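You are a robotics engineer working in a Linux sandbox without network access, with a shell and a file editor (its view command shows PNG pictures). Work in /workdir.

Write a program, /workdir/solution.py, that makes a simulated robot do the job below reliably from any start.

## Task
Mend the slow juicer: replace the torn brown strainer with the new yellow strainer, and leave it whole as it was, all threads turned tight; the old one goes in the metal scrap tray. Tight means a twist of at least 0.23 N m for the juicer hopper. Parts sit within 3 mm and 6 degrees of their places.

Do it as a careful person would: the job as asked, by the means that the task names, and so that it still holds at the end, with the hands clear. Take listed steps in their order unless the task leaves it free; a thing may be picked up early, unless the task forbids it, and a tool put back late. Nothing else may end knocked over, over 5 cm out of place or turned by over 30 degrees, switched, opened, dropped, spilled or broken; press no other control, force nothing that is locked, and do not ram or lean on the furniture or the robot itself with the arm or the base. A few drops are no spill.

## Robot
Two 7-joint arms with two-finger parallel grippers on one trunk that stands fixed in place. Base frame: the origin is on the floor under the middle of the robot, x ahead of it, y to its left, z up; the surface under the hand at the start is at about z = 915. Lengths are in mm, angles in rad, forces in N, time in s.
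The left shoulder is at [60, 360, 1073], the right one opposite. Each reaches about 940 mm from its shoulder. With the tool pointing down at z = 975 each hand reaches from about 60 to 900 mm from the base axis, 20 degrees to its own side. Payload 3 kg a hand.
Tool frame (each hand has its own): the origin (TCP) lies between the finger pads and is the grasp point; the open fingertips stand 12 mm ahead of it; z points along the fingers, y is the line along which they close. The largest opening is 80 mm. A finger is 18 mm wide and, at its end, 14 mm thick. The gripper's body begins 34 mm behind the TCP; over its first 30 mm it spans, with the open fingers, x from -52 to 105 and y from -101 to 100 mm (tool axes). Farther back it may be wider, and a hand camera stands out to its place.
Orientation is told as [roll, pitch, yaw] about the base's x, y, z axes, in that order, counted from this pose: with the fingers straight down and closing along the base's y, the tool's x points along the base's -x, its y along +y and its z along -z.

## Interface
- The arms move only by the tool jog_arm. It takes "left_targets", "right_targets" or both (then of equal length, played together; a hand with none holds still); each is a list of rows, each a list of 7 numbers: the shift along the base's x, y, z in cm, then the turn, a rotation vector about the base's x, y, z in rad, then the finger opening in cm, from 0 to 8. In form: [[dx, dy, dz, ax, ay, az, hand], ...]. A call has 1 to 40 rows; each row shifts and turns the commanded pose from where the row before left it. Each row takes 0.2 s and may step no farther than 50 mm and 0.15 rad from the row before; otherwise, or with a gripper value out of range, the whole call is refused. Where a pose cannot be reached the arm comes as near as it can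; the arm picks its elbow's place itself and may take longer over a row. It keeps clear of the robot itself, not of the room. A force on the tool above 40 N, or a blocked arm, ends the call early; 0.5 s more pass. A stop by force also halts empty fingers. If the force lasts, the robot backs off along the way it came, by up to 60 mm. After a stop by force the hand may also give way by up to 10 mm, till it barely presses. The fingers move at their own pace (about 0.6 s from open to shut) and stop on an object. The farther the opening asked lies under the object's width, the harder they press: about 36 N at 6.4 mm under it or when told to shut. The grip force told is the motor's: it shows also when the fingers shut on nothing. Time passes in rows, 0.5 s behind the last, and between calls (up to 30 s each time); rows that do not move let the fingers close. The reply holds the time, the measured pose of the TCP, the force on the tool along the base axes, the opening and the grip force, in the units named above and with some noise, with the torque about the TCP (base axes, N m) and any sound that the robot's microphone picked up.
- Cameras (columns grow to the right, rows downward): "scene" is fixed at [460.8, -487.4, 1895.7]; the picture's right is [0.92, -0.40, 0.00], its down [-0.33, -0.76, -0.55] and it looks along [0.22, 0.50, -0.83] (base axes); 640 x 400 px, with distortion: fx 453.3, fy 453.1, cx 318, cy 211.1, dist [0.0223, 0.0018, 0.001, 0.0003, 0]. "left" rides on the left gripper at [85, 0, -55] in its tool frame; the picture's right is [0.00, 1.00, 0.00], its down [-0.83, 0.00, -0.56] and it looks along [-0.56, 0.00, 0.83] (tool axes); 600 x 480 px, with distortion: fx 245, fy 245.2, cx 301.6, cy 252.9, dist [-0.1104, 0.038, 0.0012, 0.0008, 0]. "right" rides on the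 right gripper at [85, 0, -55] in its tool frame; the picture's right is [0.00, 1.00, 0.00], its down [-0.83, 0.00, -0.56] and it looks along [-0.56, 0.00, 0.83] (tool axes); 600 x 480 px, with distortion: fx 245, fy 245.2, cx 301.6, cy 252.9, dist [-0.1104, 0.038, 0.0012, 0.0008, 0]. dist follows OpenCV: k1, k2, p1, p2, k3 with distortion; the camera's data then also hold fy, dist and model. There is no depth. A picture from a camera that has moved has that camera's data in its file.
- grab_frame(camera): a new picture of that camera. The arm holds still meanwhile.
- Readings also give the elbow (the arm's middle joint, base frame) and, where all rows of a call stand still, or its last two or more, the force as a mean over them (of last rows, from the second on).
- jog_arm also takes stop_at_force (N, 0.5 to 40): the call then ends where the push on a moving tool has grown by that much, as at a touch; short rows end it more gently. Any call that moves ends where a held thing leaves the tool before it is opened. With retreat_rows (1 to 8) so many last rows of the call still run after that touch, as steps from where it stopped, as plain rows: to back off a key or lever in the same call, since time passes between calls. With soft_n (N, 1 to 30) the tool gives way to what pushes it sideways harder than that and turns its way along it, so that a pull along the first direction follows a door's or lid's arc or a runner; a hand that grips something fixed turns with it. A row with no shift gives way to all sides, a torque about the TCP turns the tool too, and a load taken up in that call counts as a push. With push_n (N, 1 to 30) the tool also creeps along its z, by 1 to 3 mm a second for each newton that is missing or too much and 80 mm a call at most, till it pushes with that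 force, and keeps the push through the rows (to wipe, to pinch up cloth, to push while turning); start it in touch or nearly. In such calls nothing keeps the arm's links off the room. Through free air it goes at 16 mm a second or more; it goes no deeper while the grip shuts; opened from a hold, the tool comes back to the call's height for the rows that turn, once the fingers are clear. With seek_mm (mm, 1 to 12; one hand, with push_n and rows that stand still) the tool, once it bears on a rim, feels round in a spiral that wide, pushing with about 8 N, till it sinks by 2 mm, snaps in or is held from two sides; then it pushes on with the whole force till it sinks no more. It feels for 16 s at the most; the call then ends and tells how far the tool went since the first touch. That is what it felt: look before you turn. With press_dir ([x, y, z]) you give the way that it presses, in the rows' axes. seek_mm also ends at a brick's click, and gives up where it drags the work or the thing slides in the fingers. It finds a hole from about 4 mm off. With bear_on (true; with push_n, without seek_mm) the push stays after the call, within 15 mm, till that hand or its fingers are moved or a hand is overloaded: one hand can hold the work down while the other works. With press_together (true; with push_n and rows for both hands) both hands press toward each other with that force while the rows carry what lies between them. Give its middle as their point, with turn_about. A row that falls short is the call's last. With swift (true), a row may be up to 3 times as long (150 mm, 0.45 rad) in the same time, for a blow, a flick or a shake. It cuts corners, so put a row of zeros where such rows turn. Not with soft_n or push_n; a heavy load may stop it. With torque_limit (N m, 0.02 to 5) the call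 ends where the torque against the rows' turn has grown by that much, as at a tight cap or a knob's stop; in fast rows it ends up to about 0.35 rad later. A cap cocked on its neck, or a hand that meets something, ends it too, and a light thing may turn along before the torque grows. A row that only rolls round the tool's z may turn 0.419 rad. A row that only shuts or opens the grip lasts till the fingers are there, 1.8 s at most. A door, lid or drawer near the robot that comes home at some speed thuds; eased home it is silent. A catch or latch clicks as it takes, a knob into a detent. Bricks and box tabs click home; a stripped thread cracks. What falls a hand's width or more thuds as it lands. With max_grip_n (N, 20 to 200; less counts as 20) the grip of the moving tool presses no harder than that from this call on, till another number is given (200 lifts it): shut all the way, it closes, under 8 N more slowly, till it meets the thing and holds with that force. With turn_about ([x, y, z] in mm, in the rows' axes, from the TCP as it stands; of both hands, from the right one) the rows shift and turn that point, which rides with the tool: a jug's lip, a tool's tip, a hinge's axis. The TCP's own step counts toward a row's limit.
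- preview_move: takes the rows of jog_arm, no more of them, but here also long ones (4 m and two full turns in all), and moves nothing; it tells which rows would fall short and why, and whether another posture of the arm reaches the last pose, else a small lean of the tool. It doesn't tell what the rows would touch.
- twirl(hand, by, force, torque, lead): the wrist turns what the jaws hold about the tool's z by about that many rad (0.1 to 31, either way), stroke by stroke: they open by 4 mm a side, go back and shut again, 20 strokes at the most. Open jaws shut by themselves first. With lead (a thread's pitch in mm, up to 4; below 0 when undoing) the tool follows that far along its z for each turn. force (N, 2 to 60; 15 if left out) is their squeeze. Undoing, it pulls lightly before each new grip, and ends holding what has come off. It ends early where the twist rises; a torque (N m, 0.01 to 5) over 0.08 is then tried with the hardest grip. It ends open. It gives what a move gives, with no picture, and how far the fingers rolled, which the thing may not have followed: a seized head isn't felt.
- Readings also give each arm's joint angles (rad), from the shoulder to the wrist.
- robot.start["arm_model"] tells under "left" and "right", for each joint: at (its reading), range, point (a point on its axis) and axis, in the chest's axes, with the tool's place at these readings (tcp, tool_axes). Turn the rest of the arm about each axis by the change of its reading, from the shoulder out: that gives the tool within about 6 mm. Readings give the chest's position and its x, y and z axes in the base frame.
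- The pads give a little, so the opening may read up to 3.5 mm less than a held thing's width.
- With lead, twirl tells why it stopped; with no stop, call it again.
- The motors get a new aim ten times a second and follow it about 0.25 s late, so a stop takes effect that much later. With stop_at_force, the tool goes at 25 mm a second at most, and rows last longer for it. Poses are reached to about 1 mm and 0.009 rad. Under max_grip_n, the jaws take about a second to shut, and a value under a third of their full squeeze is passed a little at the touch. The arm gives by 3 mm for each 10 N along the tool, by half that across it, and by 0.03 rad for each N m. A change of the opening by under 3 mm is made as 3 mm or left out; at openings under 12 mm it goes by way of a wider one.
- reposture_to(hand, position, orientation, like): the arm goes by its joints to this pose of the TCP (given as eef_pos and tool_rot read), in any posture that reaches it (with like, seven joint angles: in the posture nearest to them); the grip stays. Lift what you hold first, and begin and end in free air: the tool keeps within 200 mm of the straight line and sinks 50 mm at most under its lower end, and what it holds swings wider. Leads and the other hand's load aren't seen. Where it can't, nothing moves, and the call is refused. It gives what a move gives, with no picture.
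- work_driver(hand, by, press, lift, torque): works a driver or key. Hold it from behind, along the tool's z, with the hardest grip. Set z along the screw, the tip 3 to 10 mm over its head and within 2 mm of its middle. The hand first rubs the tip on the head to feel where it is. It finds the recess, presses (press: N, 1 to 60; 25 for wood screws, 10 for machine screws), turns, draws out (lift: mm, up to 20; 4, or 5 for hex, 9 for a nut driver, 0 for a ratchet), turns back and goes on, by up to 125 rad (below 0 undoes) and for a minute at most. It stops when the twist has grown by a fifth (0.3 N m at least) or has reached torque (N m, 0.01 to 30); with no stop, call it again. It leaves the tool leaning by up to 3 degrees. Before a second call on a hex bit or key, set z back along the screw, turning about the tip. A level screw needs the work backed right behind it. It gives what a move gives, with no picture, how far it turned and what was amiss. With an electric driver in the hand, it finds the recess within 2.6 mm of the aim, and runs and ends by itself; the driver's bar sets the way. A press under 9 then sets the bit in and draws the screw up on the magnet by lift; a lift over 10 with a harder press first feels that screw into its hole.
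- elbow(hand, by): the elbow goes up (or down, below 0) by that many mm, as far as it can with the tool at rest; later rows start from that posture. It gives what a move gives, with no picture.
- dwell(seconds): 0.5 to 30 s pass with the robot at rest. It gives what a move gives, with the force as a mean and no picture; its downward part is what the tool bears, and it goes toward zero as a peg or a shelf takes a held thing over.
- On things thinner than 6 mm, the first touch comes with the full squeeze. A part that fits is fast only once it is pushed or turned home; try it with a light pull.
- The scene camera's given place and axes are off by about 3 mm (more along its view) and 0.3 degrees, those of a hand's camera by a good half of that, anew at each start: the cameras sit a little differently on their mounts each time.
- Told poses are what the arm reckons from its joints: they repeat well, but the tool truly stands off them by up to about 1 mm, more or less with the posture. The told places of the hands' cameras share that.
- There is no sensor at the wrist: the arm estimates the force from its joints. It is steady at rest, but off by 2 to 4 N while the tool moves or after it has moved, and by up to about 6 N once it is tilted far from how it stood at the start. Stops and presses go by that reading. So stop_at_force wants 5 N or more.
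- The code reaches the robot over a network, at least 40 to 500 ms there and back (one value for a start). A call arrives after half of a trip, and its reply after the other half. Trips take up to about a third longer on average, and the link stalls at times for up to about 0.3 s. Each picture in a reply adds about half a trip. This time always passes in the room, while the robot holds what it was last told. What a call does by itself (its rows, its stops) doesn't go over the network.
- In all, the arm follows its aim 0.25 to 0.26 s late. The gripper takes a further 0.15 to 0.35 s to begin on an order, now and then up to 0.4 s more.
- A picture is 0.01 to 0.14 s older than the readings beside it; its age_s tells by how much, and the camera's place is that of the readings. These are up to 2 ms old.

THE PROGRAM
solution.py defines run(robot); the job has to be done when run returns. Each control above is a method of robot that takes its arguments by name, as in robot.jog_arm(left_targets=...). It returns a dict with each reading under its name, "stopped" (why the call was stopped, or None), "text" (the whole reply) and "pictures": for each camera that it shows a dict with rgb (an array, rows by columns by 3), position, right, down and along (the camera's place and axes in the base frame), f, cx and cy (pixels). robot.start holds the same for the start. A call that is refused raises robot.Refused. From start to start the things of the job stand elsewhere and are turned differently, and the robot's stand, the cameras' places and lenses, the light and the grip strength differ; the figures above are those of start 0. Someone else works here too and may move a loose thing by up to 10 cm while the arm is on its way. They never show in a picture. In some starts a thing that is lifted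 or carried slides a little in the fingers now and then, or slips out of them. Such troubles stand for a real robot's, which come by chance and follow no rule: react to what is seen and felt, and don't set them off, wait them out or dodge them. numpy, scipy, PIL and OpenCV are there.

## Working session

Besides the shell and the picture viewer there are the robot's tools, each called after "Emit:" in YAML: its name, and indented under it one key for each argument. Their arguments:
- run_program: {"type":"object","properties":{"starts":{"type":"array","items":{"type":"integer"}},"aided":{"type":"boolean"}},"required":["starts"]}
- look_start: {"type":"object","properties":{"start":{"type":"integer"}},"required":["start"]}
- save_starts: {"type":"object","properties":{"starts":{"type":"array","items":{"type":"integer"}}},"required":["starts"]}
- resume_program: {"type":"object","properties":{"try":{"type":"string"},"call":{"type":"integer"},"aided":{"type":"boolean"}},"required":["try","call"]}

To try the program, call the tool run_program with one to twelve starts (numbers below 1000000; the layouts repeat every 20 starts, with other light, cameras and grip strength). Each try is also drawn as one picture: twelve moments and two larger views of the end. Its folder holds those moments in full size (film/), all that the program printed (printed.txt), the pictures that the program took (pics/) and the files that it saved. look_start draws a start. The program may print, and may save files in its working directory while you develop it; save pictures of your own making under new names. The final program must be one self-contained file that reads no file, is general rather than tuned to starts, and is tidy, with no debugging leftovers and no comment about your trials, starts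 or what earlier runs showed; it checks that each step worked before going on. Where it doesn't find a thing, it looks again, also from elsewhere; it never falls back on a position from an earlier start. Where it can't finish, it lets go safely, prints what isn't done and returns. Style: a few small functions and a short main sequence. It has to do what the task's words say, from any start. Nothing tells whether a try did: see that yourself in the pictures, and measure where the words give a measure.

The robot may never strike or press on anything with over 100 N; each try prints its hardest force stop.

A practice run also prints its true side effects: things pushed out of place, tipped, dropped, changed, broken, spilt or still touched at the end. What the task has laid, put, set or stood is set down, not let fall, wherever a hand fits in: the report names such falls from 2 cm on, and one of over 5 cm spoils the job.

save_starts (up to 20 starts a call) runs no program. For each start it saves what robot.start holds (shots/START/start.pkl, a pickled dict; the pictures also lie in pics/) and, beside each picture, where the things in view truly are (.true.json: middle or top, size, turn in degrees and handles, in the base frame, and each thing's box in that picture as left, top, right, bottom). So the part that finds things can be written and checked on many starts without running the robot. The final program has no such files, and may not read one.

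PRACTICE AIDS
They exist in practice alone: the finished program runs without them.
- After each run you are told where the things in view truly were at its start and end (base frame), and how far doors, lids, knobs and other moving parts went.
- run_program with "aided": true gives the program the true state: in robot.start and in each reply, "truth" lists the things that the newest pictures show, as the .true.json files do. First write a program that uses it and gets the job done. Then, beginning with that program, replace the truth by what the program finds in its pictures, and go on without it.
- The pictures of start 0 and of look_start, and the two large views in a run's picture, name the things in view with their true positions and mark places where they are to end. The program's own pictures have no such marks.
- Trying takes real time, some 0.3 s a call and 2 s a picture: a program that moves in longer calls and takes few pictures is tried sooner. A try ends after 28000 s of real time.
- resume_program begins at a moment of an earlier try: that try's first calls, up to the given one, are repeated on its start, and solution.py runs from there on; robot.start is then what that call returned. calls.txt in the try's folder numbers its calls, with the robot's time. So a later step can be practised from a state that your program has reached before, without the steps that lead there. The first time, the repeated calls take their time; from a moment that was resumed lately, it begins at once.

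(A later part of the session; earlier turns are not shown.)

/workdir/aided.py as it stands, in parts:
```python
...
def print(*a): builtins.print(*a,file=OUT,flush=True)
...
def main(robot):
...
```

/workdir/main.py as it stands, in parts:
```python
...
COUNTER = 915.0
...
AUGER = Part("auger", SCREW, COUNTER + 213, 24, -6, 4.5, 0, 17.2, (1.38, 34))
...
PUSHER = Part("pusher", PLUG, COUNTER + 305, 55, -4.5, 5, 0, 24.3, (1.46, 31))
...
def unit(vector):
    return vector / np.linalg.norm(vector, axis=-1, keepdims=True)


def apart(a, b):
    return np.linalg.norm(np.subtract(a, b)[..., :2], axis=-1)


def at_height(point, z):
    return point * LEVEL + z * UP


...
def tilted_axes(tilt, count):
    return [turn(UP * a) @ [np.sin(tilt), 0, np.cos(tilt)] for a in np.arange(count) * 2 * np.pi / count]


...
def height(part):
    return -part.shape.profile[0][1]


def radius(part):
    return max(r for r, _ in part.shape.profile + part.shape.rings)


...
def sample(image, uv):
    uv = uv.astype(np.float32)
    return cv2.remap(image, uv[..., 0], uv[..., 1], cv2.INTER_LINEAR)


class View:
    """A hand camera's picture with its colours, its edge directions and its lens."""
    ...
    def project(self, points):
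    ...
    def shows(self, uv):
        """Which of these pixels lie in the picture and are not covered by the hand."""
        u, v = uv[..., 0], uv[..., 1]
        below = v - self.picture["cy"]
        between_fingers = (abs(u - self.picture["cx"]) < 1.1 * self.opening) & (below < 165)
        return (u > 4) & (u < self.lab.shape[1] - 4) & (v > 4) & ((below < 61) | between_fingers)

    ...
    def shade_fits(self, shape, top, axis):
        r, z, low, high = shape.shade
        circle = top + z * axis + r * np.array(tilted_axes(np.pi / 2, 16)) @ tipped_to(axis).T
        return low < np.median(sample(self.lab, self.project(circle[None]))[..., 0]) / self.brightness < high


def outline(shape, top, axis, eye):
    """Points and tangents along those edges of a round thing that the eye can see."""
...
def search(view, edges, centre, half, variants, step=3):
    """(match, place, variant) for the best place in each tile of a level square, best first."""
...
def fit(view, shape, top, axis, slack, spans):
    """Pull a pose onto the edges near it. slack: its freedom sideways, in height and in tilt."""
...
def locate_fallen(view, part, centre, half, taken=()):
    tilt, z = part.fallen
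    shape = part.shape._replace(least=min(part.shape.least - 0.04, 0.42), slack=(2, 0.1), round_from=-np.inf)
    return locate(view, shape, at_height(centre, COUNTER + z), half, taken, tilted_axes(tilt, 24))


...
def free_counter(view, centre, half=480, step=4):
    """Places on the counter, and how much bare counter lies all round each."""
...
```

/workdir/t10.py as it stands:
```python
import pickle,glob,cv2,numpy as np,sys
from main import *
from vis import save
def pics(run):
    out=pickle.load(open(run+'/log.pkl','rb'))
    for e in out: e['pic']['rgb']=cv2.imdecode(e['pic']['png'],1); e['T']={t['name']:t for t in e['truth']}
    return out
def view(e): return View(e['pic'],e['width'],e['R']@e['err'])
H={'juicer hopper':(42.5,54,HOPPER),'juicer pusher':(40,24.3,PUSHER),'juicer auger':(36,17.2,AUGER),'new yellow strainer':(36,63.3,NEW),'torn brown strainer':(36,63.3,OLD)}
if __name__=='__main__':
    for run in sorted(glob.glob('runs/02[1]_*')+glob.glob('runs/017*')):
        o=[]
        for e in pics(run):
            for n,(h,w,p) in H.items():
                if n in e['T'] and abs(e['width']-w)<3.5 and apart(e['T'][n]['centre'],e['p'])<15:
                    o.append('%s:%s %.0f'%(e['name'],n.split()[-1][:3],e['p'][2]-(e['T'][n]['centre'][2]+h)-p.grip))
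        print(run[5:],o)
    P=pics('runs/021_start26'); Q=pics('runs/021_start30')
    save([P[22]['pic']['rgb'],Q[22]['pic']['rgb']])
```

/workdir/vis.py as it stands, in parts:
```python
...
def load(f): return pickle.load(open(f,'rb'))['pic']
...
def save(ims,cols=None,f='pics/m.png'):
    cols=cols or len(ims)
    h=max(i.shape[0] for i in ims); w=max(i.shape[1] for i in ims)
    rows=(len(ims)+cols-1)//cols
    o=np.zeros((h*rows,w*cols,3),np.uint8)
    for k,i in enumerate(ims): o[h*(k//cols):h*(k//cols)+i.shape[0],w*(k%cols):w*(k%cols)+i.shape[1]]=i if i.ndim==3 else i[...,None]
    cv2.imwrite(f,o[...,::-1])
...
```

```bash
cd /workdir && cp main.py solution.py; cat > t20.py <<'EOF'
import sys,glob,json,re,numpy as np
run=sys.argv[1]; lo=int(sys.argv[2]); hi=int(sys.argv[3]) if len(sys.argv)>3 else 999
calls=[l.split() for l in open(run+'/calls.txt')]
g=[c for c in calls if c[3]=='grab_frame']
fs=sorted(f for f in glob.glob(run+'/pics/*.json') if '000_' not in f and 'true' not in f)
print(len(g),len(fs))
for c,f in zip(g,fs):
    j=json.load(open(f))
    if lo<=int(c[0])<=hi: print(c[0],c[1],f.split('/')[-1][:-5],np.round(j['position']),np.round(j['along'],2))
EOF
python3 t20.py runs/040_start110 120; python3 t20.py runs/040_start113 20 110; python3 t20.py runs/040_start118 200; grep -n "def save" -A10 vis.py
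```

```text
34 34
123 236.8 150_left [ 532.  350. 1093.] [ 0.56 -0.01 -0.83]
130 249.9 158_left [ 546.  351. 1071.] [ 0.56 -0.02 -0.83]
135 257.3 164_left [ 539.  106. 1266.] [ 0.5  -0.27 -0.82]
149 275.4 179_left [ 526.  113. 1217.] [ 0.49 -0.26 -0.83]
154 284.2 184_left [ 695.  427. 1085.] [ 0.56  0.06 -0.83]
161 293.2 192_left [ 708.  431. 1054.] [ 0.56  0.05 -0.82]
167 300.1 198_left [ 708.  431. 1191.] [ 0.56  0.06 -0.83]
173 318.2 205_left [ 646.  436. 1107.] [ 0.2   0.04 -0.98]
187 349.9 221_left [ 696.  429. 1191.] [ 0.56  0.06 -0.83]
192 365.4 227_left [ 625.  614. 1107.] [ 0.   -0.2  -0.98]
197 379.6 232_left [ 602.  472. 1106.] [ 0.13 -0.16 -0.98]
202 394.1 238_left [ 735.  294. 1107.] [ 0.   -0.2  -0.98]
208 415.3 245_left [ 938.  177. 1107.] [ 0.17 -0.11 -0.98]
73 73
23 45.0 028_left [ 486.  131. 1317.] [ 0.5  -0.27 -0.82]
31 57.1 038_left [ 501.  125. 1330.] [ 0.49 -0.27 -0.83]
38 68.1 047_left [ 616.  392. 1199.] [ 0.56  0.03 -0.83]
41 82.5 051_left [ 527.  387. 1199.] [ 0.56  0.04 -0.83]
46 103.7 058_left [ 575.  518. 1102.] [ 0.15 -0.13 -0.98]
51 131.4 065_left [ 525.  323. 1058.] [ 0.48 -0.29 -0.83]
54 152.0 069_left [ 496.  301. 1234.] [ 0.56 -0.07 -0.82]
58 172.7 074_left [ 564.  505. 1102.] [ 0.17 -0.1  -0.98]
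64 204.1 082_left [ 541.  325. 1058.] [ 0.29 -0.48 -0.83]
67 226.9 086_left [ 490.  285. 1269.] [ 0.56 -0.1  -0.83]
71 247.2 091_left [ 563.  506. 1102.] [ 0.17 -0.1  -0.98]
77 278.0 099_left [ 541.  326. 1058.] [ 0.29 -0.48 -0.83]
80 299.3 103_left [ 492.  285. 1270.] [ 0.55 -0.1  -0.83]
87 322.8 111_left [ 563.  506. 1102.] [ 0.17 -0.1  -0.98]
93 352.9 118_left [ 542.  326. 1058.] [ 0.29 -0.49 -0.83]
96 373.9 122_left [ 491.  284. 1269.] [ 0.55 -0.1  -0.83]
100 393.1 127_left [ 563.  507. 1102.] [ 0.17 -0.1  -0.98]
106 423.5 134_left [ 542.  326. 1057.] [ 0.29 -0.48 -0.83]
109 444.4 137_left [ 492.  285. 1267.] [ 0.56 -0.1  -0.82]
40 40
211 374.4 246_left [ 457.  155. 1294.] [ 0.5  -0.25 -0.83]
216 384.6 251_left [ 608.  536. 1093.] [ 0.53  0.18 -0.83]
223 393.5 259_left [ 623.  541. 1063.] [ 0.54  0.17 -0.83]
230 405.5 266_left [ 520.  292. 1278.] [ 0.56 -0.08 -0.82]
233 420.2 270_left [ 431.  306. 1268.] [ 0.55 -0.09 -0.83]
239 444.1 277_left [ 850.  237. 1058.] [-0.55  0.12 -0.83]
244 465.2 282_left [ 703.  263. 1150.] [ 0.55 -0.08 -0.83]
248 482.6 287_left [ 815.  253. 1022.] [ 0.81 -0.32 -0.49]
27:def save(ims,cols=None,f='pics/m.png'):
28-    cols=cols or len(ims)
29-    h=max(i.shape[0] for i in ims); w=max(i.shape[1] for i in ims)
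30-    rows=(len(ims)+cols-1)//cols
31-    o=np.zeros((h*rows,w*cols,3),np.uint8)
32-    for k,i in enumerate(ims): o[h*(k//cols):h*(k//cols)+i.shape[0],w*(k%cols):w*(k%cols)+i.shape[1]]=i if i.ndim==3 else i[...,None]
33-    cv2.imwrite(f,o[...,::-1])
34-def ticks(im,half,res):
35-    im=im.copy(); c=int(half/res)
36-    for r in range(-half,half+1,10):
37-        k=c+int(r/res)
```

```bash
cd /workdir && cat > t21.py <<'EOF'
import sys,cv2,numpy as np
from vis import save
run=sys.argv[1]; ims=[]
for n in sys.argv[3:]:
    im=cv2.imread(f'{run}/pics/{n}_left.png')[...,::-1].copy()[:420]
    cv2.putText(im,n,(5,20),0,0.7,(255,255,0),2); ims.append(im)
save(ims,3,'pics/'+sys.argv[2]+'.png')
EOF
python3 t21.py runs/040_start110 a 192 198 205 227 232 238; python3 t21.py runs/040_start113 b 038 047 051 058 065 069;  python3 t21.py runs/040_start118 c 259 266 270 277 282 287; sed -n '160,175p' runs/040_start110/calls.txt | tr '\n' ';'; echo; sed -n '30,42p' runs/040_start113/calls.txt | tr '\n' ';'; echo; sed -n '222,271p' runs/040_start118/calls.txt | tr '\n' ';'
```

```text
160 293.1 s jog_arm;161 293.2 s grab_frame;162 295.2 s jog_arm;163 296.8 s jog_arm;164 297.6 s jog_arm;165 299.2 s jog_arm;166 300.0 s jog_arm;167 300.1 s grab_frame;168 308.1 s jog_arm;169 311.4 s jog_arm;170 314.9 s jog_arm;171 317.3 s jog_arm;172 318.1 s jog_arm;173 318.2 s grab_frame;174 328.6 s jog_arm;175 329.5 s jog_arm;
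30 57.0 s jog_arm;31 57.1 s grab_frame;32 58.5 s jog_arm;33 62.9 s jog_arm;34 64.6 s jog_arm;35 65.5 s jog_arm;36 67.1 s jog_arm;37 67.9 s jog_arm;38 68.1 s grab_frame;39 81.4 s jog_arm;40 82.3 s jog_arm;41 82.5 s grab_frame;42 95.2 s jog_arm;
222 393.3 s jog_arm;223 393.5 s grab_frame;224 395.6 s jog_arm;225 399.6 s jog_arm;226 401.2 s jog_arm;227 402.0 s jog_arm;228 404.5 s jog_arm;229 405.3 s jog_arm;230 405.5 s grab_frame;231 419.2 s jog_arm;232 420.0 s jog_arm;233 420.2 s grab_frame;234 432.8 s jog_arm;235 436.3 s jog_arm;236 440.5 s jog_arm;237 443.1 s jog_arm;238 444.0 s jog_arm;239 444.1 s grab_frame;240 457.1 s jog_arm;241 460.6 s jog_arm;242 464.2 s jog_arm;243 465.0 s jog_arm;244 465.2 s grab_frame;245 479.0 s jog_arm;246 481.6 s jog_arm;247 482.5 s jog_arm;248 482.6 s grab_frame;249 496.1 s jog_arm;250 497.0 s jog_arm;251 498.0 s jog_arm;252 499.1 s jog_arm;253 499.9 s jog_arm;254 501.0 s jog_arm;255 502.0 s jog_arm;256 502.9 s jog_arm;257 503.9 s jog_arm;258 504.9 s jog_arm;259 505.8 s jog_arm;260 506.8 s jog_arm;261 507.9 s jog_arm;262 508.9 s jog_arm;263 509.9 s jog_arm;264 511.0 s jog_arm;265 511.8 s jog_arm;266 512.9 s jog_arm;267 513.9 s jog_arm;268 514.8 s jog_arm;269 516.0 s jog_arm;270 516.9 s jog_arm;271 522.7 s jog_arm;
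```

View /workdir/pics/a.png

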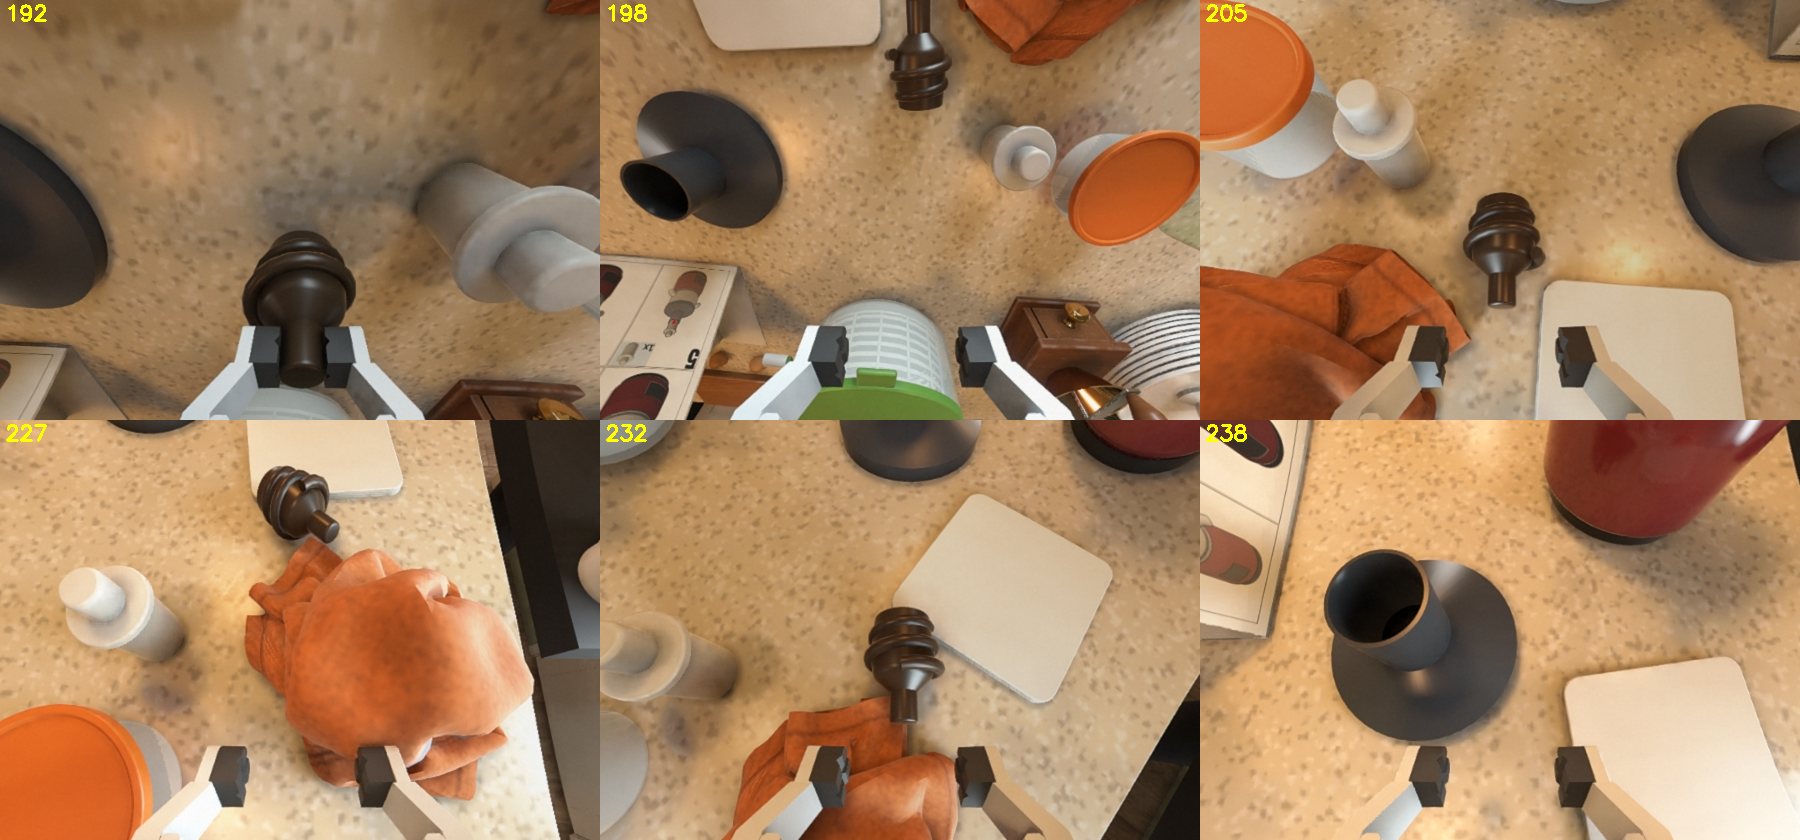

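View /workdir/pics/b.png

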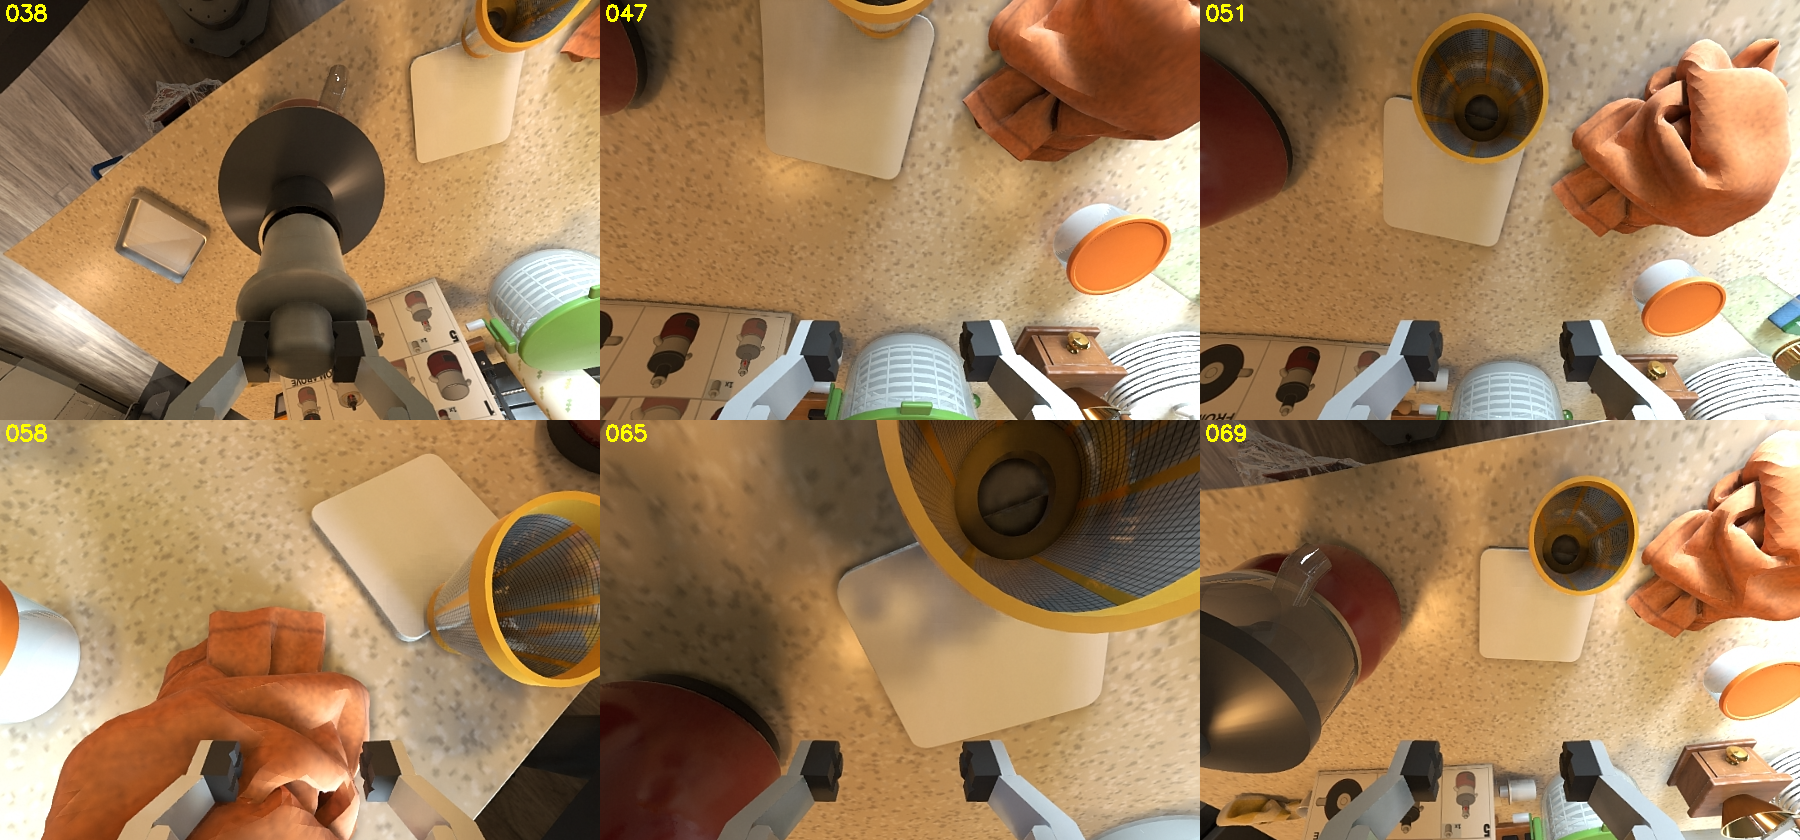

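View /workdir/pics/c.png

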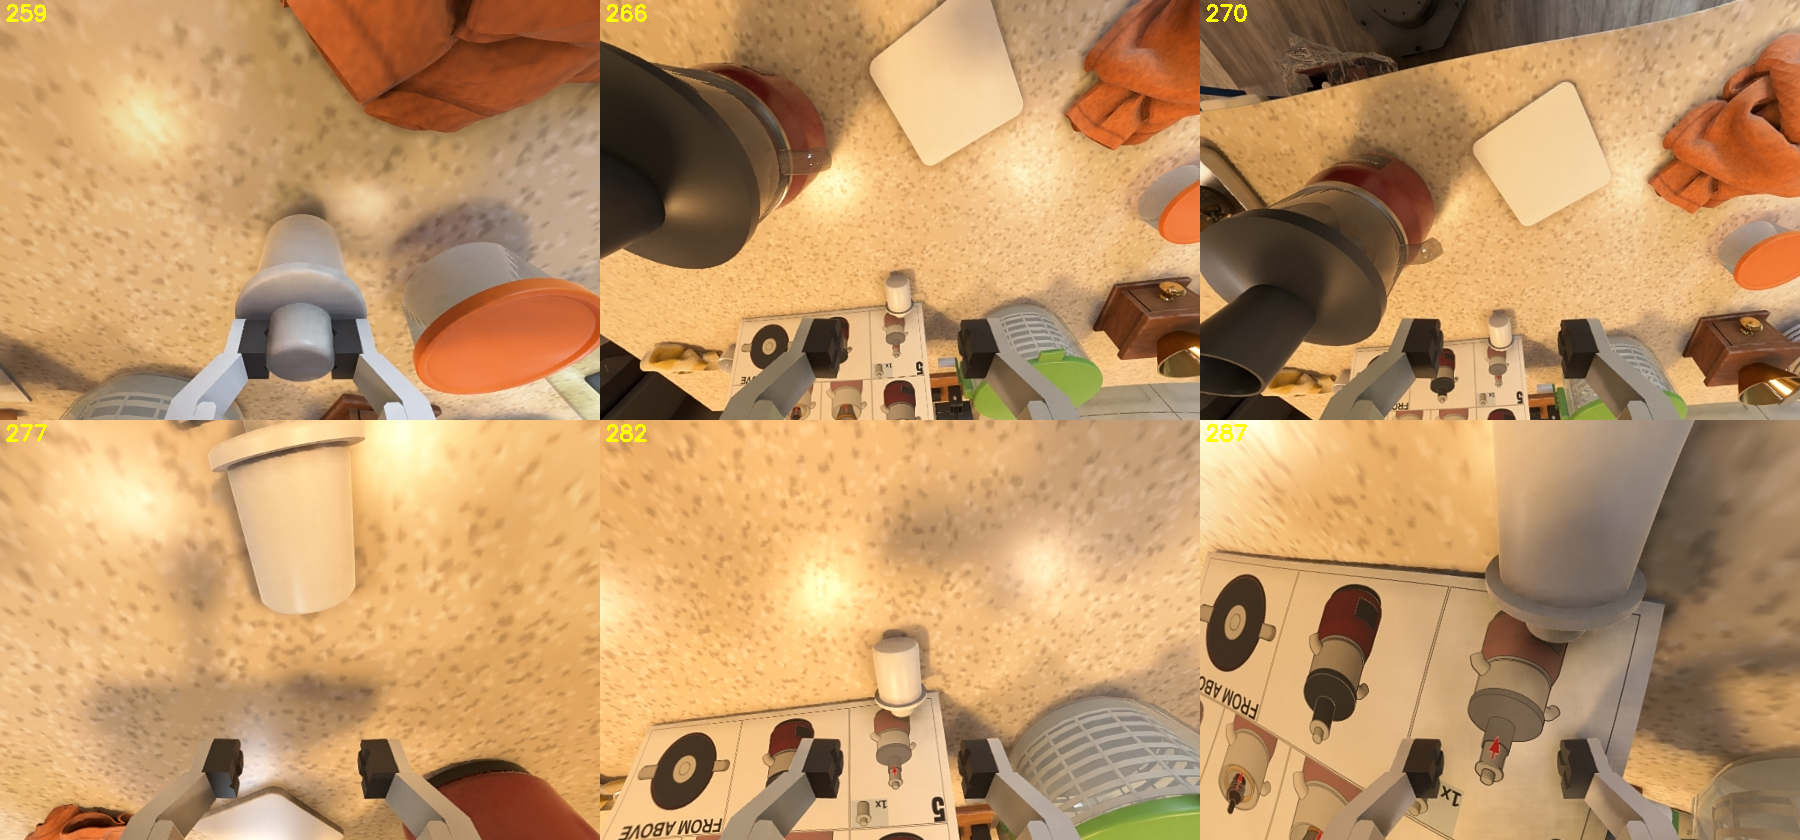

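```bash
cd /workdir && cat > t22.py <<'EOF'
from t10 import *
import json,time
def dataset():
    D=[]
    for run in sorted(glob.glob('runs/02[2-9]_*')):
        try: P=pics(run)
        except Exception as ex: continue
        seen=set()
        for e in P:
            for n,part in (('juicer auger',AUGER),('juicer pusher',PUSHER)):
                t=e['T'].get(n)
                if t and t['tilt']>45 and t['centre'][2]<960 and t['centre'][2]>915 and abs(e['width']-part.width)>5:
                    v=view(e); c=np.array(t['centre'])
                    key=(n,tuple((c/10).round()),tuple((v.eye/25).round()))
                    if key in seen: continue
                    seen.add(key)
                    if v.shows(v.project(c[None]+np.array([[0,0,0],[30,0,0],[-30,0,0],[0,30,0],[0,-30,0]]))).all():
                        D.append(dict(run=run[5:],name=e['name'],part=part.name,c=c,tilt=t['tilt'],pic={k:w for k,w in e['pic'].items() if k!='png'},width=e['width'],corr=e['R']@e['err'],T=e['T']))
    for run,part,c,names,w in (('040_start110','auger',[626,441,942],'205 227 232',45),('040_start118','pusher',[852,238,941],'266 270 282',50)):
        for n in names.split():
            j=json.load(open(f'runs/{run}/pics/{n}_left.json')); j['rgb']=cv2.imread(f'runs/{run}/pics/{n}_left.png')[...,::-1].copy()
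            D.append(dict(run=run,name=n,part=part,c=np.array(c,float),tilt=80,pic=j,width=w,corr=np.zeros(3),T={}))
    return D
if __name__=='__main__':
    D=dataset(); pickle.dump(D,open('fallen.pkl','wb')); print(len(D))
    ims=[]
    for d in D:
        v=View(d['pic'],d['width'],d['corr']); uv=v.project(d['c'][None])[0]; dist=np.linalg.norm(d['c']-v.eye)
        s=int(245*75/dist); im=cv2.getRectSubPix(d['pic']['rgb'],(2*s,2*s),tuple(map(float,uv))); im=cv2.resize(im,(150,150))
        cv2.putText(im,f"{len(ims)} {dist:.0f}",(2,12),0,0.45,(0,0,255),1); ims.append(im)
    save(ims,12)
    print([(k,d['run'][:3]+d['run'][9:],d['name'],d['tilt']) for k,d in enumerate(D)])
EOF
python3 t22.py; cat runs/040_start110/pics/205_left.json | head -c 600
```

```text
58
[(0, '02253', '8', 84), (1, '02253', '9', 84), (2, '02253', '10', 84), (3, '02253', '11', 84), (4, '0260', '28', 78), (5, '0260', '29', 78), (6, '0260', '30', 78), (7, '0260', '31', 78), (8, '0260', '67', 78), (9, '0260', '102', 78), (10, '0261', '28', 79), (11, '0261', '29', 79), (12, '0261', '30', 79), (13, '0261', '32', 79), (14, '0261', '52', 79), (15, '02612', '36', 84), (16, '02612', '37', 84), (17, '0262', '29', 81), (18, '0262', '30', 81), (19, '0262', '36', 81), (20, '0262', '37', 81), (21, '0262', '38', 81), (22, '0262', '39', 81), (23, '0262', '57', 81), (24, '0262', '78', 81), (25, '0264', '35', 84), (26, '0264', '36', 84), (27, '0264', '37', 84), (28, '0264', '38', 84), (29, '0265', '37', 84), (30, '0265', '38', 84), (31, '0265', '39', 84), (32, '02711', '27', 78), (33, '02714', '14', 78), (34, '02714', '15', 78), (35, '02714', '16', 78), (36, '02714', '17', 83), (37, '02715', '35', 84), (38, '02715', '36', 84), (39, '0279', '28', 78), (40, '02818', '8', 84), (41, '02818', '9', 84), (42, '02819',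 '28', 78), (43, '02819', '29', 78), (44, '02822', '28', 78), (45, '0289', '28', 81), (46, '0289', '29', 81), (47, '02911', '27', 112), (48, '02911', '28', 112), (49, '02928', '35', 84), (50, '02928', '36', 84), (51, '02928', '37', 84), (52, '040110', '205', 80), (53, '040110', '227', 80), (54, '040110', '232', 80), (55, '040118', '266', 80), (56, '040118', '270', 80), (57, '040118', '282', 80)]
{"position": [646.4, 435.6, 1107.2], "right": [0.1966, -0.9804, 0.001], "down": [-0.9598, -0.1926, -0.2043], "along": [0.2005, 0.0392, -0.9789], "f": 245.0, "cx": 301.6, "cy": 252.9, "fy": 245.2, "dist": [-0.1104, 0.038, 0.0012, 0.0008, 0], "model": "radial", "age_s": 0.112}
```

View /workdir/pics/m.png

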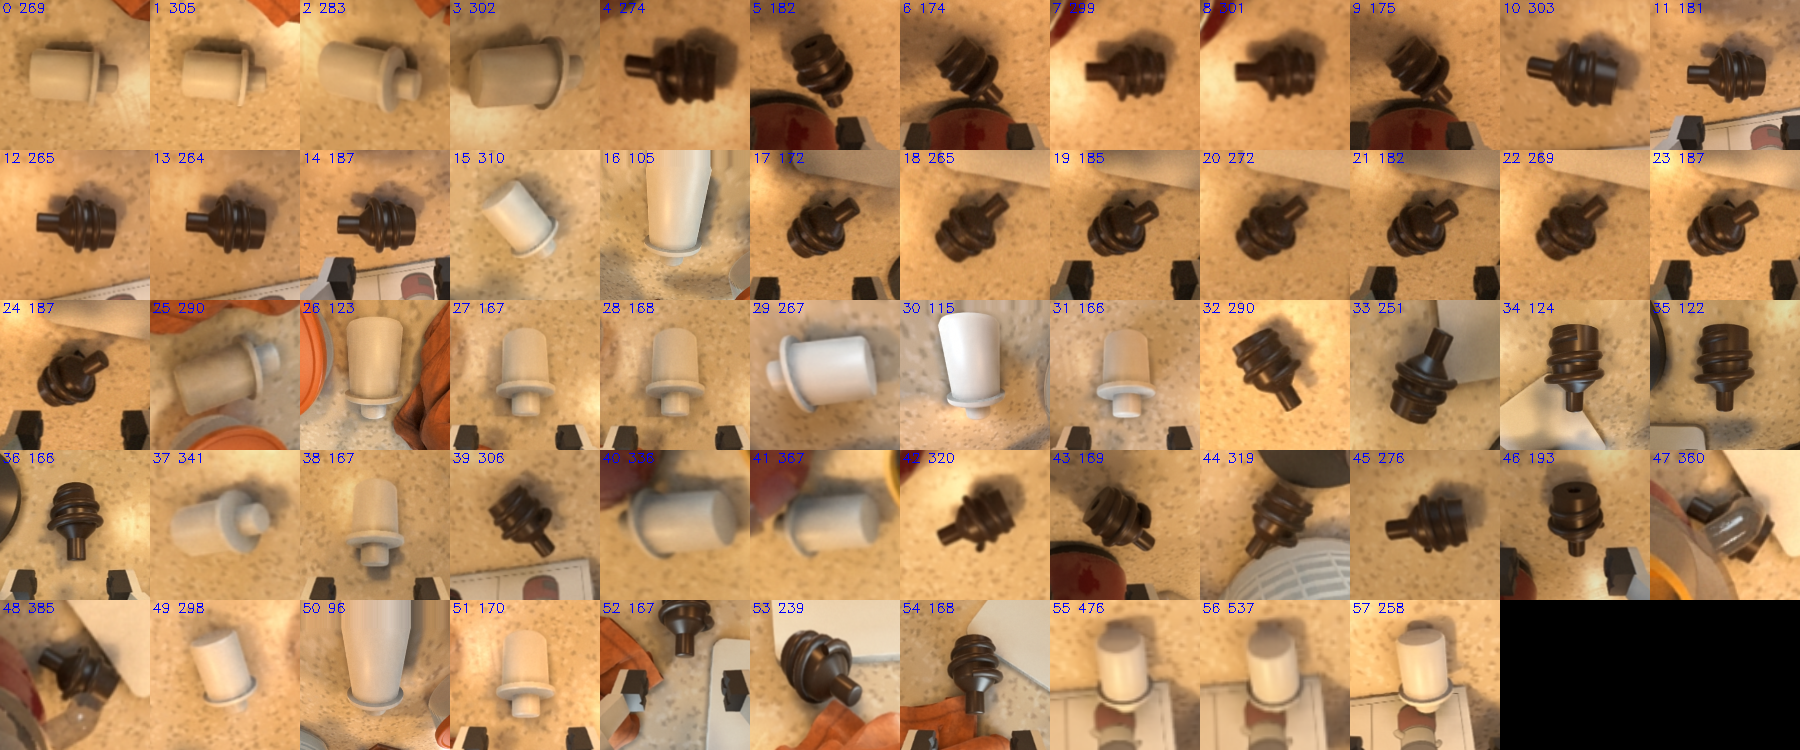

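```bash
cd /workdir && cat > t23.py <<'EOF'
import pickle,time,sys,numpy as np
import main
from main import *
from multiprocessing import Pool
D=pickle.load(open('fallen.pkl','rb'))
D[52]['c']=np.array([652,438,942.])
def one(k):
    d=D[k]; part=AUGER if d['part']=='auger' else PUSHER
    v=View(d['pic'],d['width'],d['corr']); rng=np.random.default_rng(k)
    taken=[(np.array(t['centre']),r+radius(part)-10) for n,r in (('juicer hopper',73),('slow juicer',69),('new yellow strainer',50)) for t in [d['T'].get(n)] if t]
    out=f"{k:2} {d['part'][:3]} d={np.linalg.norm(d['c']-v.eye):3.0f}"
    for centre,half,tk in ((d['c'],60,taken),(d['c']+rng.uniform(-100,100,3),240,taken),(d['c']+rng.uniform(-100,100,3),240,taken+[(d['c'],80)])):
        sc=[]
        bf=main.best_fit
        def spy(view,shape,g,slack):
            p=bf(view,shape._replace(least=-9),g,slack) if g else None
            if p: sc.append(fit(view,shape,*p,slack,())[0])
            return p
        main.best_fit=spy; t=time.time(); p=locate_fallen(v,part,centre,half,tk); t=time.time()-t; main.best_fit=bf
        out+=' | '+('%.2f e=%3.0f'%(sc[0],np.linalg.norm(p[0]-p[1]*height(part)/2-d['c'])) if p else 'none      ')
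    return out+' %.0fs'%t
if __name__=='__main__':
    with Pool(2) as p:
        for o in p.imap(one,range(len(D))): print(o,flush=True)
EOF
OMP_NUM_THREADS=1 timeout 570 python3 t23.py
```

```text
 0 pus d=269 | 0.44 e=  1 | 0.44 e=  1 | 0.36 e= 88 10s
 1 pus d=305 | 0.42 e=  2 | 0.40 e=  2 | 0.37 e= 94 9s
 2 pus d=283 | 0.49 e=  2 | 0.49 e=  2 | 0.35 e=208 10s
 3 pus d=302 | 0.58 e=  1 | 0.58 e=  1 | 0.30 e=373 10s
 4 aug d=274 | 0.29 e=  4 | 0.45 e=260 | none       6s
 5 aug d=182 | 0.50 e=  2 | 0.53 e=  2 | 0.35 e= 57 5s
 6 aug d=174 | 0.39 e=  4 | 0.39 e=  3 | 0.20 e= 81 6s
 7 aug d=299 | 0.28 e= 13 | 0.38 e=204 | 0.37 e=204 6s
 8 aug d=301 | 0.26 e= 11 | 0.33 e=206 | 0.38 e=259 6s
 9 aug d=175 | 0.42 e=  3 | 0.43 e=  3 | 0.22 e=169 6s
10 aug d=303 | 0.48 e=  1 | 0.48 e=  1 | 0.33 e=168 6s
11 aug d=181 | 0.40 e=  0 | 0.40 e=  0 | 0.36 e=127 6s
12 aug d=265 | 0.34 e=  8 | 0.39 e=  2 | 0.38 e=295 6s
13 aug d=264 | 0.31 e=  8 | 0.31 e=  8 | 0.49 e=318 6s
14 aug d=187 | 0.38 e=  2 | 0.39 e=  1 | 0.39 e=127 6s
15 pus d=310 | 0.54 e=  2 | 0.54 e=  2 | 0.27 e=202 10s
16 pus d=105 | 0.68 e=  2 | 0.68 e=  2 | 0.38 e=268 9s
17 aug d=172 | 0.43 e=  2 | 0.52 e=294 | 0.46 e=268 6s
18 aug d=265 | 0.49 e=  1 | 0.49 e=  1 | 0.32 e=283 6s
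19 aug d=185 | 0.60 e=  1 | 0.61 e=  1 | 0.35 e=171 6s
20 aug d=272 | 0.49 e=  1 | 0.49 e=  1 | 0.32 e=255 6s
21 aug d=182 | 0.60 e=  1 | 0.60 e=  1 | 0.37 e=169 6s
22 aug d=269 | 0.48 e=  1 | 0.47 e=  1 | 0.32 e=254 6s
23 aug d=187 | 0.59 e=  1 | 0.59 e=  1 | 0.36 e=171 6s
24 aug d=187 | 0.59 e=  1 | 0.60 e=  1 | 0.39 e=240 6s
25 pus d=290 | 0.43 e=  1 | 0.43 e=  1 | 0.24 e=110 9s
26 pus d=123 | 0.62 e=  1 | 0.62 e=  1 | 0.29 e= 80 10s
27 pus d=167 | 0.61 e=  1 | 0.61 e=  1 | 0.27 e=161 10s
28 pus d=168 | 0.61 e=  1 | 0.61 e=  1 | 0.28 e= 61 10s
29 pus d=267 | 0.61 e=  2 | 0.61 e=  2 | 0.29 e=261 10s
30 pus d=115 | 0.64 e=  1 | 0.63 e=  2 | 0.32 e=180 10s
31 pus d=166 | 0.62 e=  2 | 0.62 e=  2 | 0.36 e=212 10s
32 aug d=290 | 0.40 e=  1 | 0.40 e=  1 | 0.34 e=200 6s
33 aug d=251 | 0.49 e=  1 | 0.49 e=  1 | 0.27 e=257 6s
34 aug d=124 | 0.59 e=  2 | 0.60 e=  1 | 0.42 e=278 6s
35 aug d=122 | 0.58 e=  3 | 0.58 e=  2 | 0.38 e=128 6s
36 aug d=166 | 0.55 e=  1 | 0.38 e=275 | 0.38 e=275 6s
37 pus d=341 | 0.62 e=  1 | 0.62 e=  1 | 0.32 e=200 10s
38 pus d=167 | 0.60 e=  1 | 0.60 e=  1 | 0.36 e=244 10s
39 aug d=306 | 0.49 e=  2 | 0.49 e=  2 | 0.35 e=125 6s
40 pus d=336 | 0.60 e=  3 | 0.60 e=  3 | 0.34 e=182 10s
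41 pus d=367 | 0.52 e=  2 | 0.52 e=  2 | 0.34 e=102 10s
42 aug d=320 | 0.37 e=  1 | 0.42 e=  2 | 0.33 e=248 6s
43 aug d=169 | 0.52 e=  2 | 0.52 e=  1 | 0.31 e=173 6s
44 aug d=319 | 0.37 e=  2 | 0.37 e=  2 | 0.42 e=398 6s
45 aug d=276 | 0.46 e=  2 | 0.46 e=  2 | 0.35 e=215 6s
46 aug d=193 | 0.58 e=  2 | 0.58 e=  2 | 0.50 e=196 6s
47 aug d=360 | 0.35 e=  8 | 0.33 e=  9 | 0.33 e=172 6s
48 aug d=385 | 0.32 e= 15 | 0.39 e=259 | 0.36 e=269 6s
49 pus d=298 | 0.57 e=  1 | 0.57 e=  1 | 0.30 e=203 9s
50 pus d= 96 | 0.78 e=  1 | 0.78 e=  1 | 0.36 e=227 10s
51 pus d=170 | 0.64 e=  2 | 0.64 e=  2 | 0.28 e=184 10s
52 aug d=165 | 0.50 e= 29 | 0.50 e= 29 | 0.38 e= 86 6s
53 aug d=239 | 0.63 e=  3 | 0.63 e=  3 | 0.31 e=190 6s
54 aug d=168 | 0.46 e=  3 | 0.50 e=215 | 0.48 e=215 6s
55 pus d=476 | 0.55 e=  4 | 0.55 e=  4 | 0.32 e=136 10s
56 pus d=537 | 0.59 e= 10 | 0.59 e=  9 | 0.38 e= 52 9s
57 pus d=258 | 0.62 e=  2 | 0.62 e=  2 | 0.34 e=139 9s
```

```bash
cd /workdir && cat > t24.py <<'EOF'
import pickle,time,sys,numpy as np
from main import *
from multiprocessing import Pool
D=pickle.load(open('fallen.pkl','rb'))
D[52]['c']=np.array([675,452,942.])
def one(k):
    d=D[k]; part=AUGER if d['part']=='auger' else PUSHER
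    v=View(d['pic'],d['width'],d['corr']); rng=np.random.default_rng(k)
    taken=[(np.array(t['centre']),r+radius(part)-10) for n,r in (('juicer hopper',73),('slow juicer',69),('new yellow strainer',50)) for t in [d['T'].get(n)] if t]
    tilt,z=part.fallen
    shape=part.shape._replace(round_from=-np.inf); edges=partial(outline,shape)
    pk=search(v,edges,at_height(d['c']+rng.uniform(-100,100,3),COUNTER+z),240,tilted_axes(tilt,24))
    pk=[p for p in pk if all(apart(p[1],m)>r for m,r in taken)]
    fits=[]
    good=[p for p in pk[:200] if v.shade_fits(shape,p[1],p[2])][:16]+[p for p in pk if apart(p[1]-p[2]*height(part)/2,d['c'])<12][:3]
    for _,top,axis in good:
        g=search(v,edges,top,3,[axis],step=1)[0][1:]
        fits.append(max((fit(v,shape,*g,(6,2,0.1),sp) for sp in ((3,2,2),(8,6,4,3,2,2))),key=lambda f:f[0]))
    return pk,fits
if __name__=='__main__':
    with Pool(2) as p: R=p.map(one,range(len(D)),1)
    pickle.dump(R,open('cands.pkl','wb'))
EOF
OMP_NUM_THREADS=1 timeout 570 python3 t24.py; cat > t25.py <<'EOF'
from t24 import *
R=pickle.load(open('cands.pkl','rb'))
def contrast(v,shape,top,axis,gap=9):
    radii,heights=np.array(shape.profile).T
    z=np.linspace(heights[0]+4,-4,16)
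    side=np.interp(z,heights,radii)[:,None]*unit(np.cross(axis,top-v.eye))
    rows=[top+z[:,None]*axis+k*side+g*unit(side) for k,g in ((-0.6,0),(0,0),(0.6,0),(-1,-gap),(1,gap))]
    c=sample(v.lab,v.project(np.array(rows)))
    I,O=c[:3].reshape(-1,3),c[3:].reshape(-1,3)
    own=np.median(I,0)
    di,do=np.linalg.norm(I-own,axis=1),np.linalg.norm(O-own,axis=1)
    w=np.median(O,0)-own
    return (do[:,None]>2*di).mean(),((O@w)[:,None]>I@w).mean(),np.median(do)/(np.median(di)+1),own[0]/v.brightness,np.median(O[:,0])/v.brightness
if __name__=='__main__':
  import matplotlib; matplotlib.use('Agg'); import matplotlib.pyplot as plt
EOF
python3 - <<'EOF'
from t25 import *
for name,part in (('auger',AUGER),('pusher',PUSHER)):
    T,F=[],[]
    for k,(d,(pk,fits)) in enumerate(zip(D,R)):
        if d['part']!=name: continue
        v=View(d['pic'],d['width'],d['corr']); t=[]
        for s,top,axis in fits:
            e=np.linalg.norm(top-axis*height(part)/2-d['c']); row=(k,s,*contrast(v,part.shape,top,axis),e)
            if e<10: t.append(row)
            elif e>60: F.append(row)
        if t: T.append(max(t,key=lambda r:r[1]))
    T,F=np.array(T),np.array(F); np.set_printoptions(precision=2,suppress=True,linewidth=150)
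    print(name,len(T),len(F)); print('true pct',*np.percentile(T[:,1:7],[0,10,50,100],axis=0),sep='\n'); print('false pct',*np.percentile(F[:,1:7],[50,90,99,100],axis=0),sep='\n')
    for j in (2,3):
        t,f=T[:,1]+T[:,j],F[:,1]+F[:,j]; print(j,'true low',np.sort(t)[:8],T[np.argsort(t)[:8],0],'false high',np.sort(f)[::-1][:8])
EOF
```

```text
auger 35 310
true pct
[0.31 0.42 0.76 1.71 0.18 0.65]
[0.36 0.78 0.93 5.51 0.21 0.75]
[0.46 0.94 1.   8.94 0.26 0.92]
[ 0.63  1.    1.   11.69  0.48  1.02]
false pct
[0.28 0.57 0.74 2.27 0.54 0.71]
[0.36 0.82 0.92 6.99 0.91 1.01]
[ 0.46  0.95  0.99 13.42  1.07  1.12]
[ 0.52  0.97  1.   20.26  1.35  1.21]
2 true low [0.76 0.98 1.13 1.18 1.27 1.31 1.31 1.32] [52. 47.  6.  9. 48. 44. 14. 13.] false high [1.35 1.33 1.26 1.24 1.22 1.22 1.21 1.2 ]
3 true low [1.1  1.25 1.31 1.32 1.32 1.35 1.36 1.38] [52.  6. 48. 47.  9. 44. 13.  8.] false high [1.43 1.39 1.33 1.32 1.32 1.32 1.32 1.31]
pusher 23 209
true pct
[0.41 0.17 0.6  0.8  0.81 0.7 ]
[0.45 0.36 0.66 1.28 0.87 0.74]
[0.6  0.56 0.89 1.77 1.01 0.87]
[0.78 0.79 0.98 3.17 1.12 0.95]
false pct
[0.27 0.48 0.67 1.58 0.81 0.81]
[0.34 0.77 0.89 3.8  0.99 1.02]
[0.39 0.94 0.99 9.64 1.11 1.09]
[ 0.4   0.97  1.   13.72  1.12  1.12]
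2 true low [0.78 0.79 0.86 0.87 0.89 0.95 1.   1.04] [25. 31.  0.  1.  2. 28. 38. 27.] false high [1.24 1.23 1.21 1.19 1.18 1.18 1.18 1.17]
3 true low [1.04 1.18 1.2  1.21 1.26 1.27 1.45 1.45] [ 1.  3. 25.  0. 31.  2. 56. 55.] false high [1.32 1.32 1.32 1.3  1.3  1.29 1.29 1.28]
```

```bash
cd /workdir && cat > t26.py <<'EOF'
from t25 import *
from vis import save
import json,t10
maps={}
def bare(run):
    if run not in maps:
        out=[]
        if run.startswith('040'):
            import glob
            for side in ('right','left'):
                f=sorted(x for x in glob.glob(f'runs/{run}/pics/*_{side}.json') if '000_' not in x)[0]
                j=json.load(open(f)); j['rgb']=cv2.imread(f[:-4]+'png')[...,::-1].copy(); v=View(j,80,np.zeros(3))
                out.append(free_counter(v,np.array([600,300 if side=='left' else -300,1330.])))
        else:
            P=t10.pics('runs/'+run); 
            for sg in (-1,1):
                e=next(e for e in P if e['p'][1]*sg>0); out.append(free_counter(t10.view(e),np.array([600,300*sg,1330.])))
        maps[run]=out
    return maps[run]
def room(run,p): return max(r[apart(pl,p).argmin()] for pl,r in bare(run))
rows=[]
for k,(d,(pk,fits)) in enumerate(zip(D,R)):
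    part=AUGER if d['part']=='auger' else PUSHER
    v=View(d['pic'],d['width'],d['corr']); seen=[]
    for s,top,axis in sorted(fits,key=lambda f:-f[0]):
        m=top-axis*height(part)/2; e=np.linalg.norm(m-d['c'])
        if any(apart(m,q)<15 for q in seen): continue
        seen.append(m); c=contrast(v,part.shape,top,axis)
        rows.append(dict(k=k,part=d['part'],s=s,c=c,e=e,room=room(d['run'],m),top=top,axis=axis,m=m))
pickle.dump(rows,open('rows.pkl','wb'))
ims=[]
for name,key in (('auger',lambda r:r['s']+r['c'][1]),('pusher',lambda r:r['s'])):
    F=sorted((r for r in rows if r['part']==name and r['e']>60),key=lambda r:-key(r))[:18]
    for r in F:
        d=D[r['k']]; v=View(d['pic'],d['width'],d['corr']); im=d['pic']['rgb'].copy(); part=AUGER if name=='auger' else PUSHER
        for u in v.project(outline(part.shape,r['top'],r['axis'],v.eye)[0]): cv2.circle(im,tuple(np.int32(u)),0,(0,255,0),1)
        s=int(245*90/np.linalg.norm(r['m']-v.eye)); im=cv2.resize(cv2.getRectSubPix(im,(2*s,2*s),tuple(map(float,v.project(r['m'][None])[0]))),(180,180))
        cv2.putText(im,f"{r['k']} {r['s']:.2f} {r['c'][1]:.2f} r{r['room']:.0f}",(2,12),0,0.45,(0,255,255),1); ims.append(im)
    print(name,'true room',sorted(int(r['room']) for r in rows if r['part']==name and r['e']<10))
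    print(name,'false on bare',[(r['k'],round(r['s'],2),round(r['c'][1],2),int(r['room'])) for r in sorted(rows,key=lambda r:-r['s']) if r['part']==name and r['e']>60 and r['room']>4][:10])
save(ims,9)
EOF
python3 t26.py
```

```text
auger true room [4, 4, 4, 5, 12, 12, 28, 28, 28, 28, 31, 33, 33, 33, 33, 33, 33, 34, 37, 37, 37, 39, 39, 56, 56, 57, 76, 76, 76, 76, 80, 81, 83, 116]
auger false on bare [(54, np.float64(0.5), np.float64(0.66), 39), (34, np.float64(0.42), np.float64(0.77), 32), (48, np.float64(0.39), np.float64(1.0), 37), (54, np.float64(0.38), np.float64(0.71), 54), (17, np.float64(0.37), np.float64(0.62), 72), (23, np.float64(0.36), np.float64(0.97), 77), (48, np.float64(0.36), np.float64(0.78), 132), (34, np.float64(0.36), np.float64(0.8), 16), (48, np.float64(0.35), np.float64(0.8), 99), (19, np.float64(0.35), np.float64(0.97), 77)]
pusher true room [0, 0, 8, 12, 20, 20, 28, 49, 49, 49, 51, 62, 63, 63, 63, 63, 64, 71, 71, 80, 80, 101, 101]
pusher false on bare [(41, np.float64(0.4), np.float64(0.6), 84), (0, np.float64(0.38), np.float64(0.55), 16), (1, np.float64(0.37), np.float64(0.64), 16), (0, np.float64(0.32), np.float64(0.57), 20), (49, np.float64(0.3), np.float64(0.66), 25), (41, np.float64(0.29), np.float64(0.52), 62), (41, np.float64(0.29), np.float64(0.69), 52), (41, np.float64(0.27), np.float64(0.72), 83), (49, np.float64(0.26), np.float64(0.55), 16), (37, np.float64(0.25), np.float64(0.54), 50)]
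```

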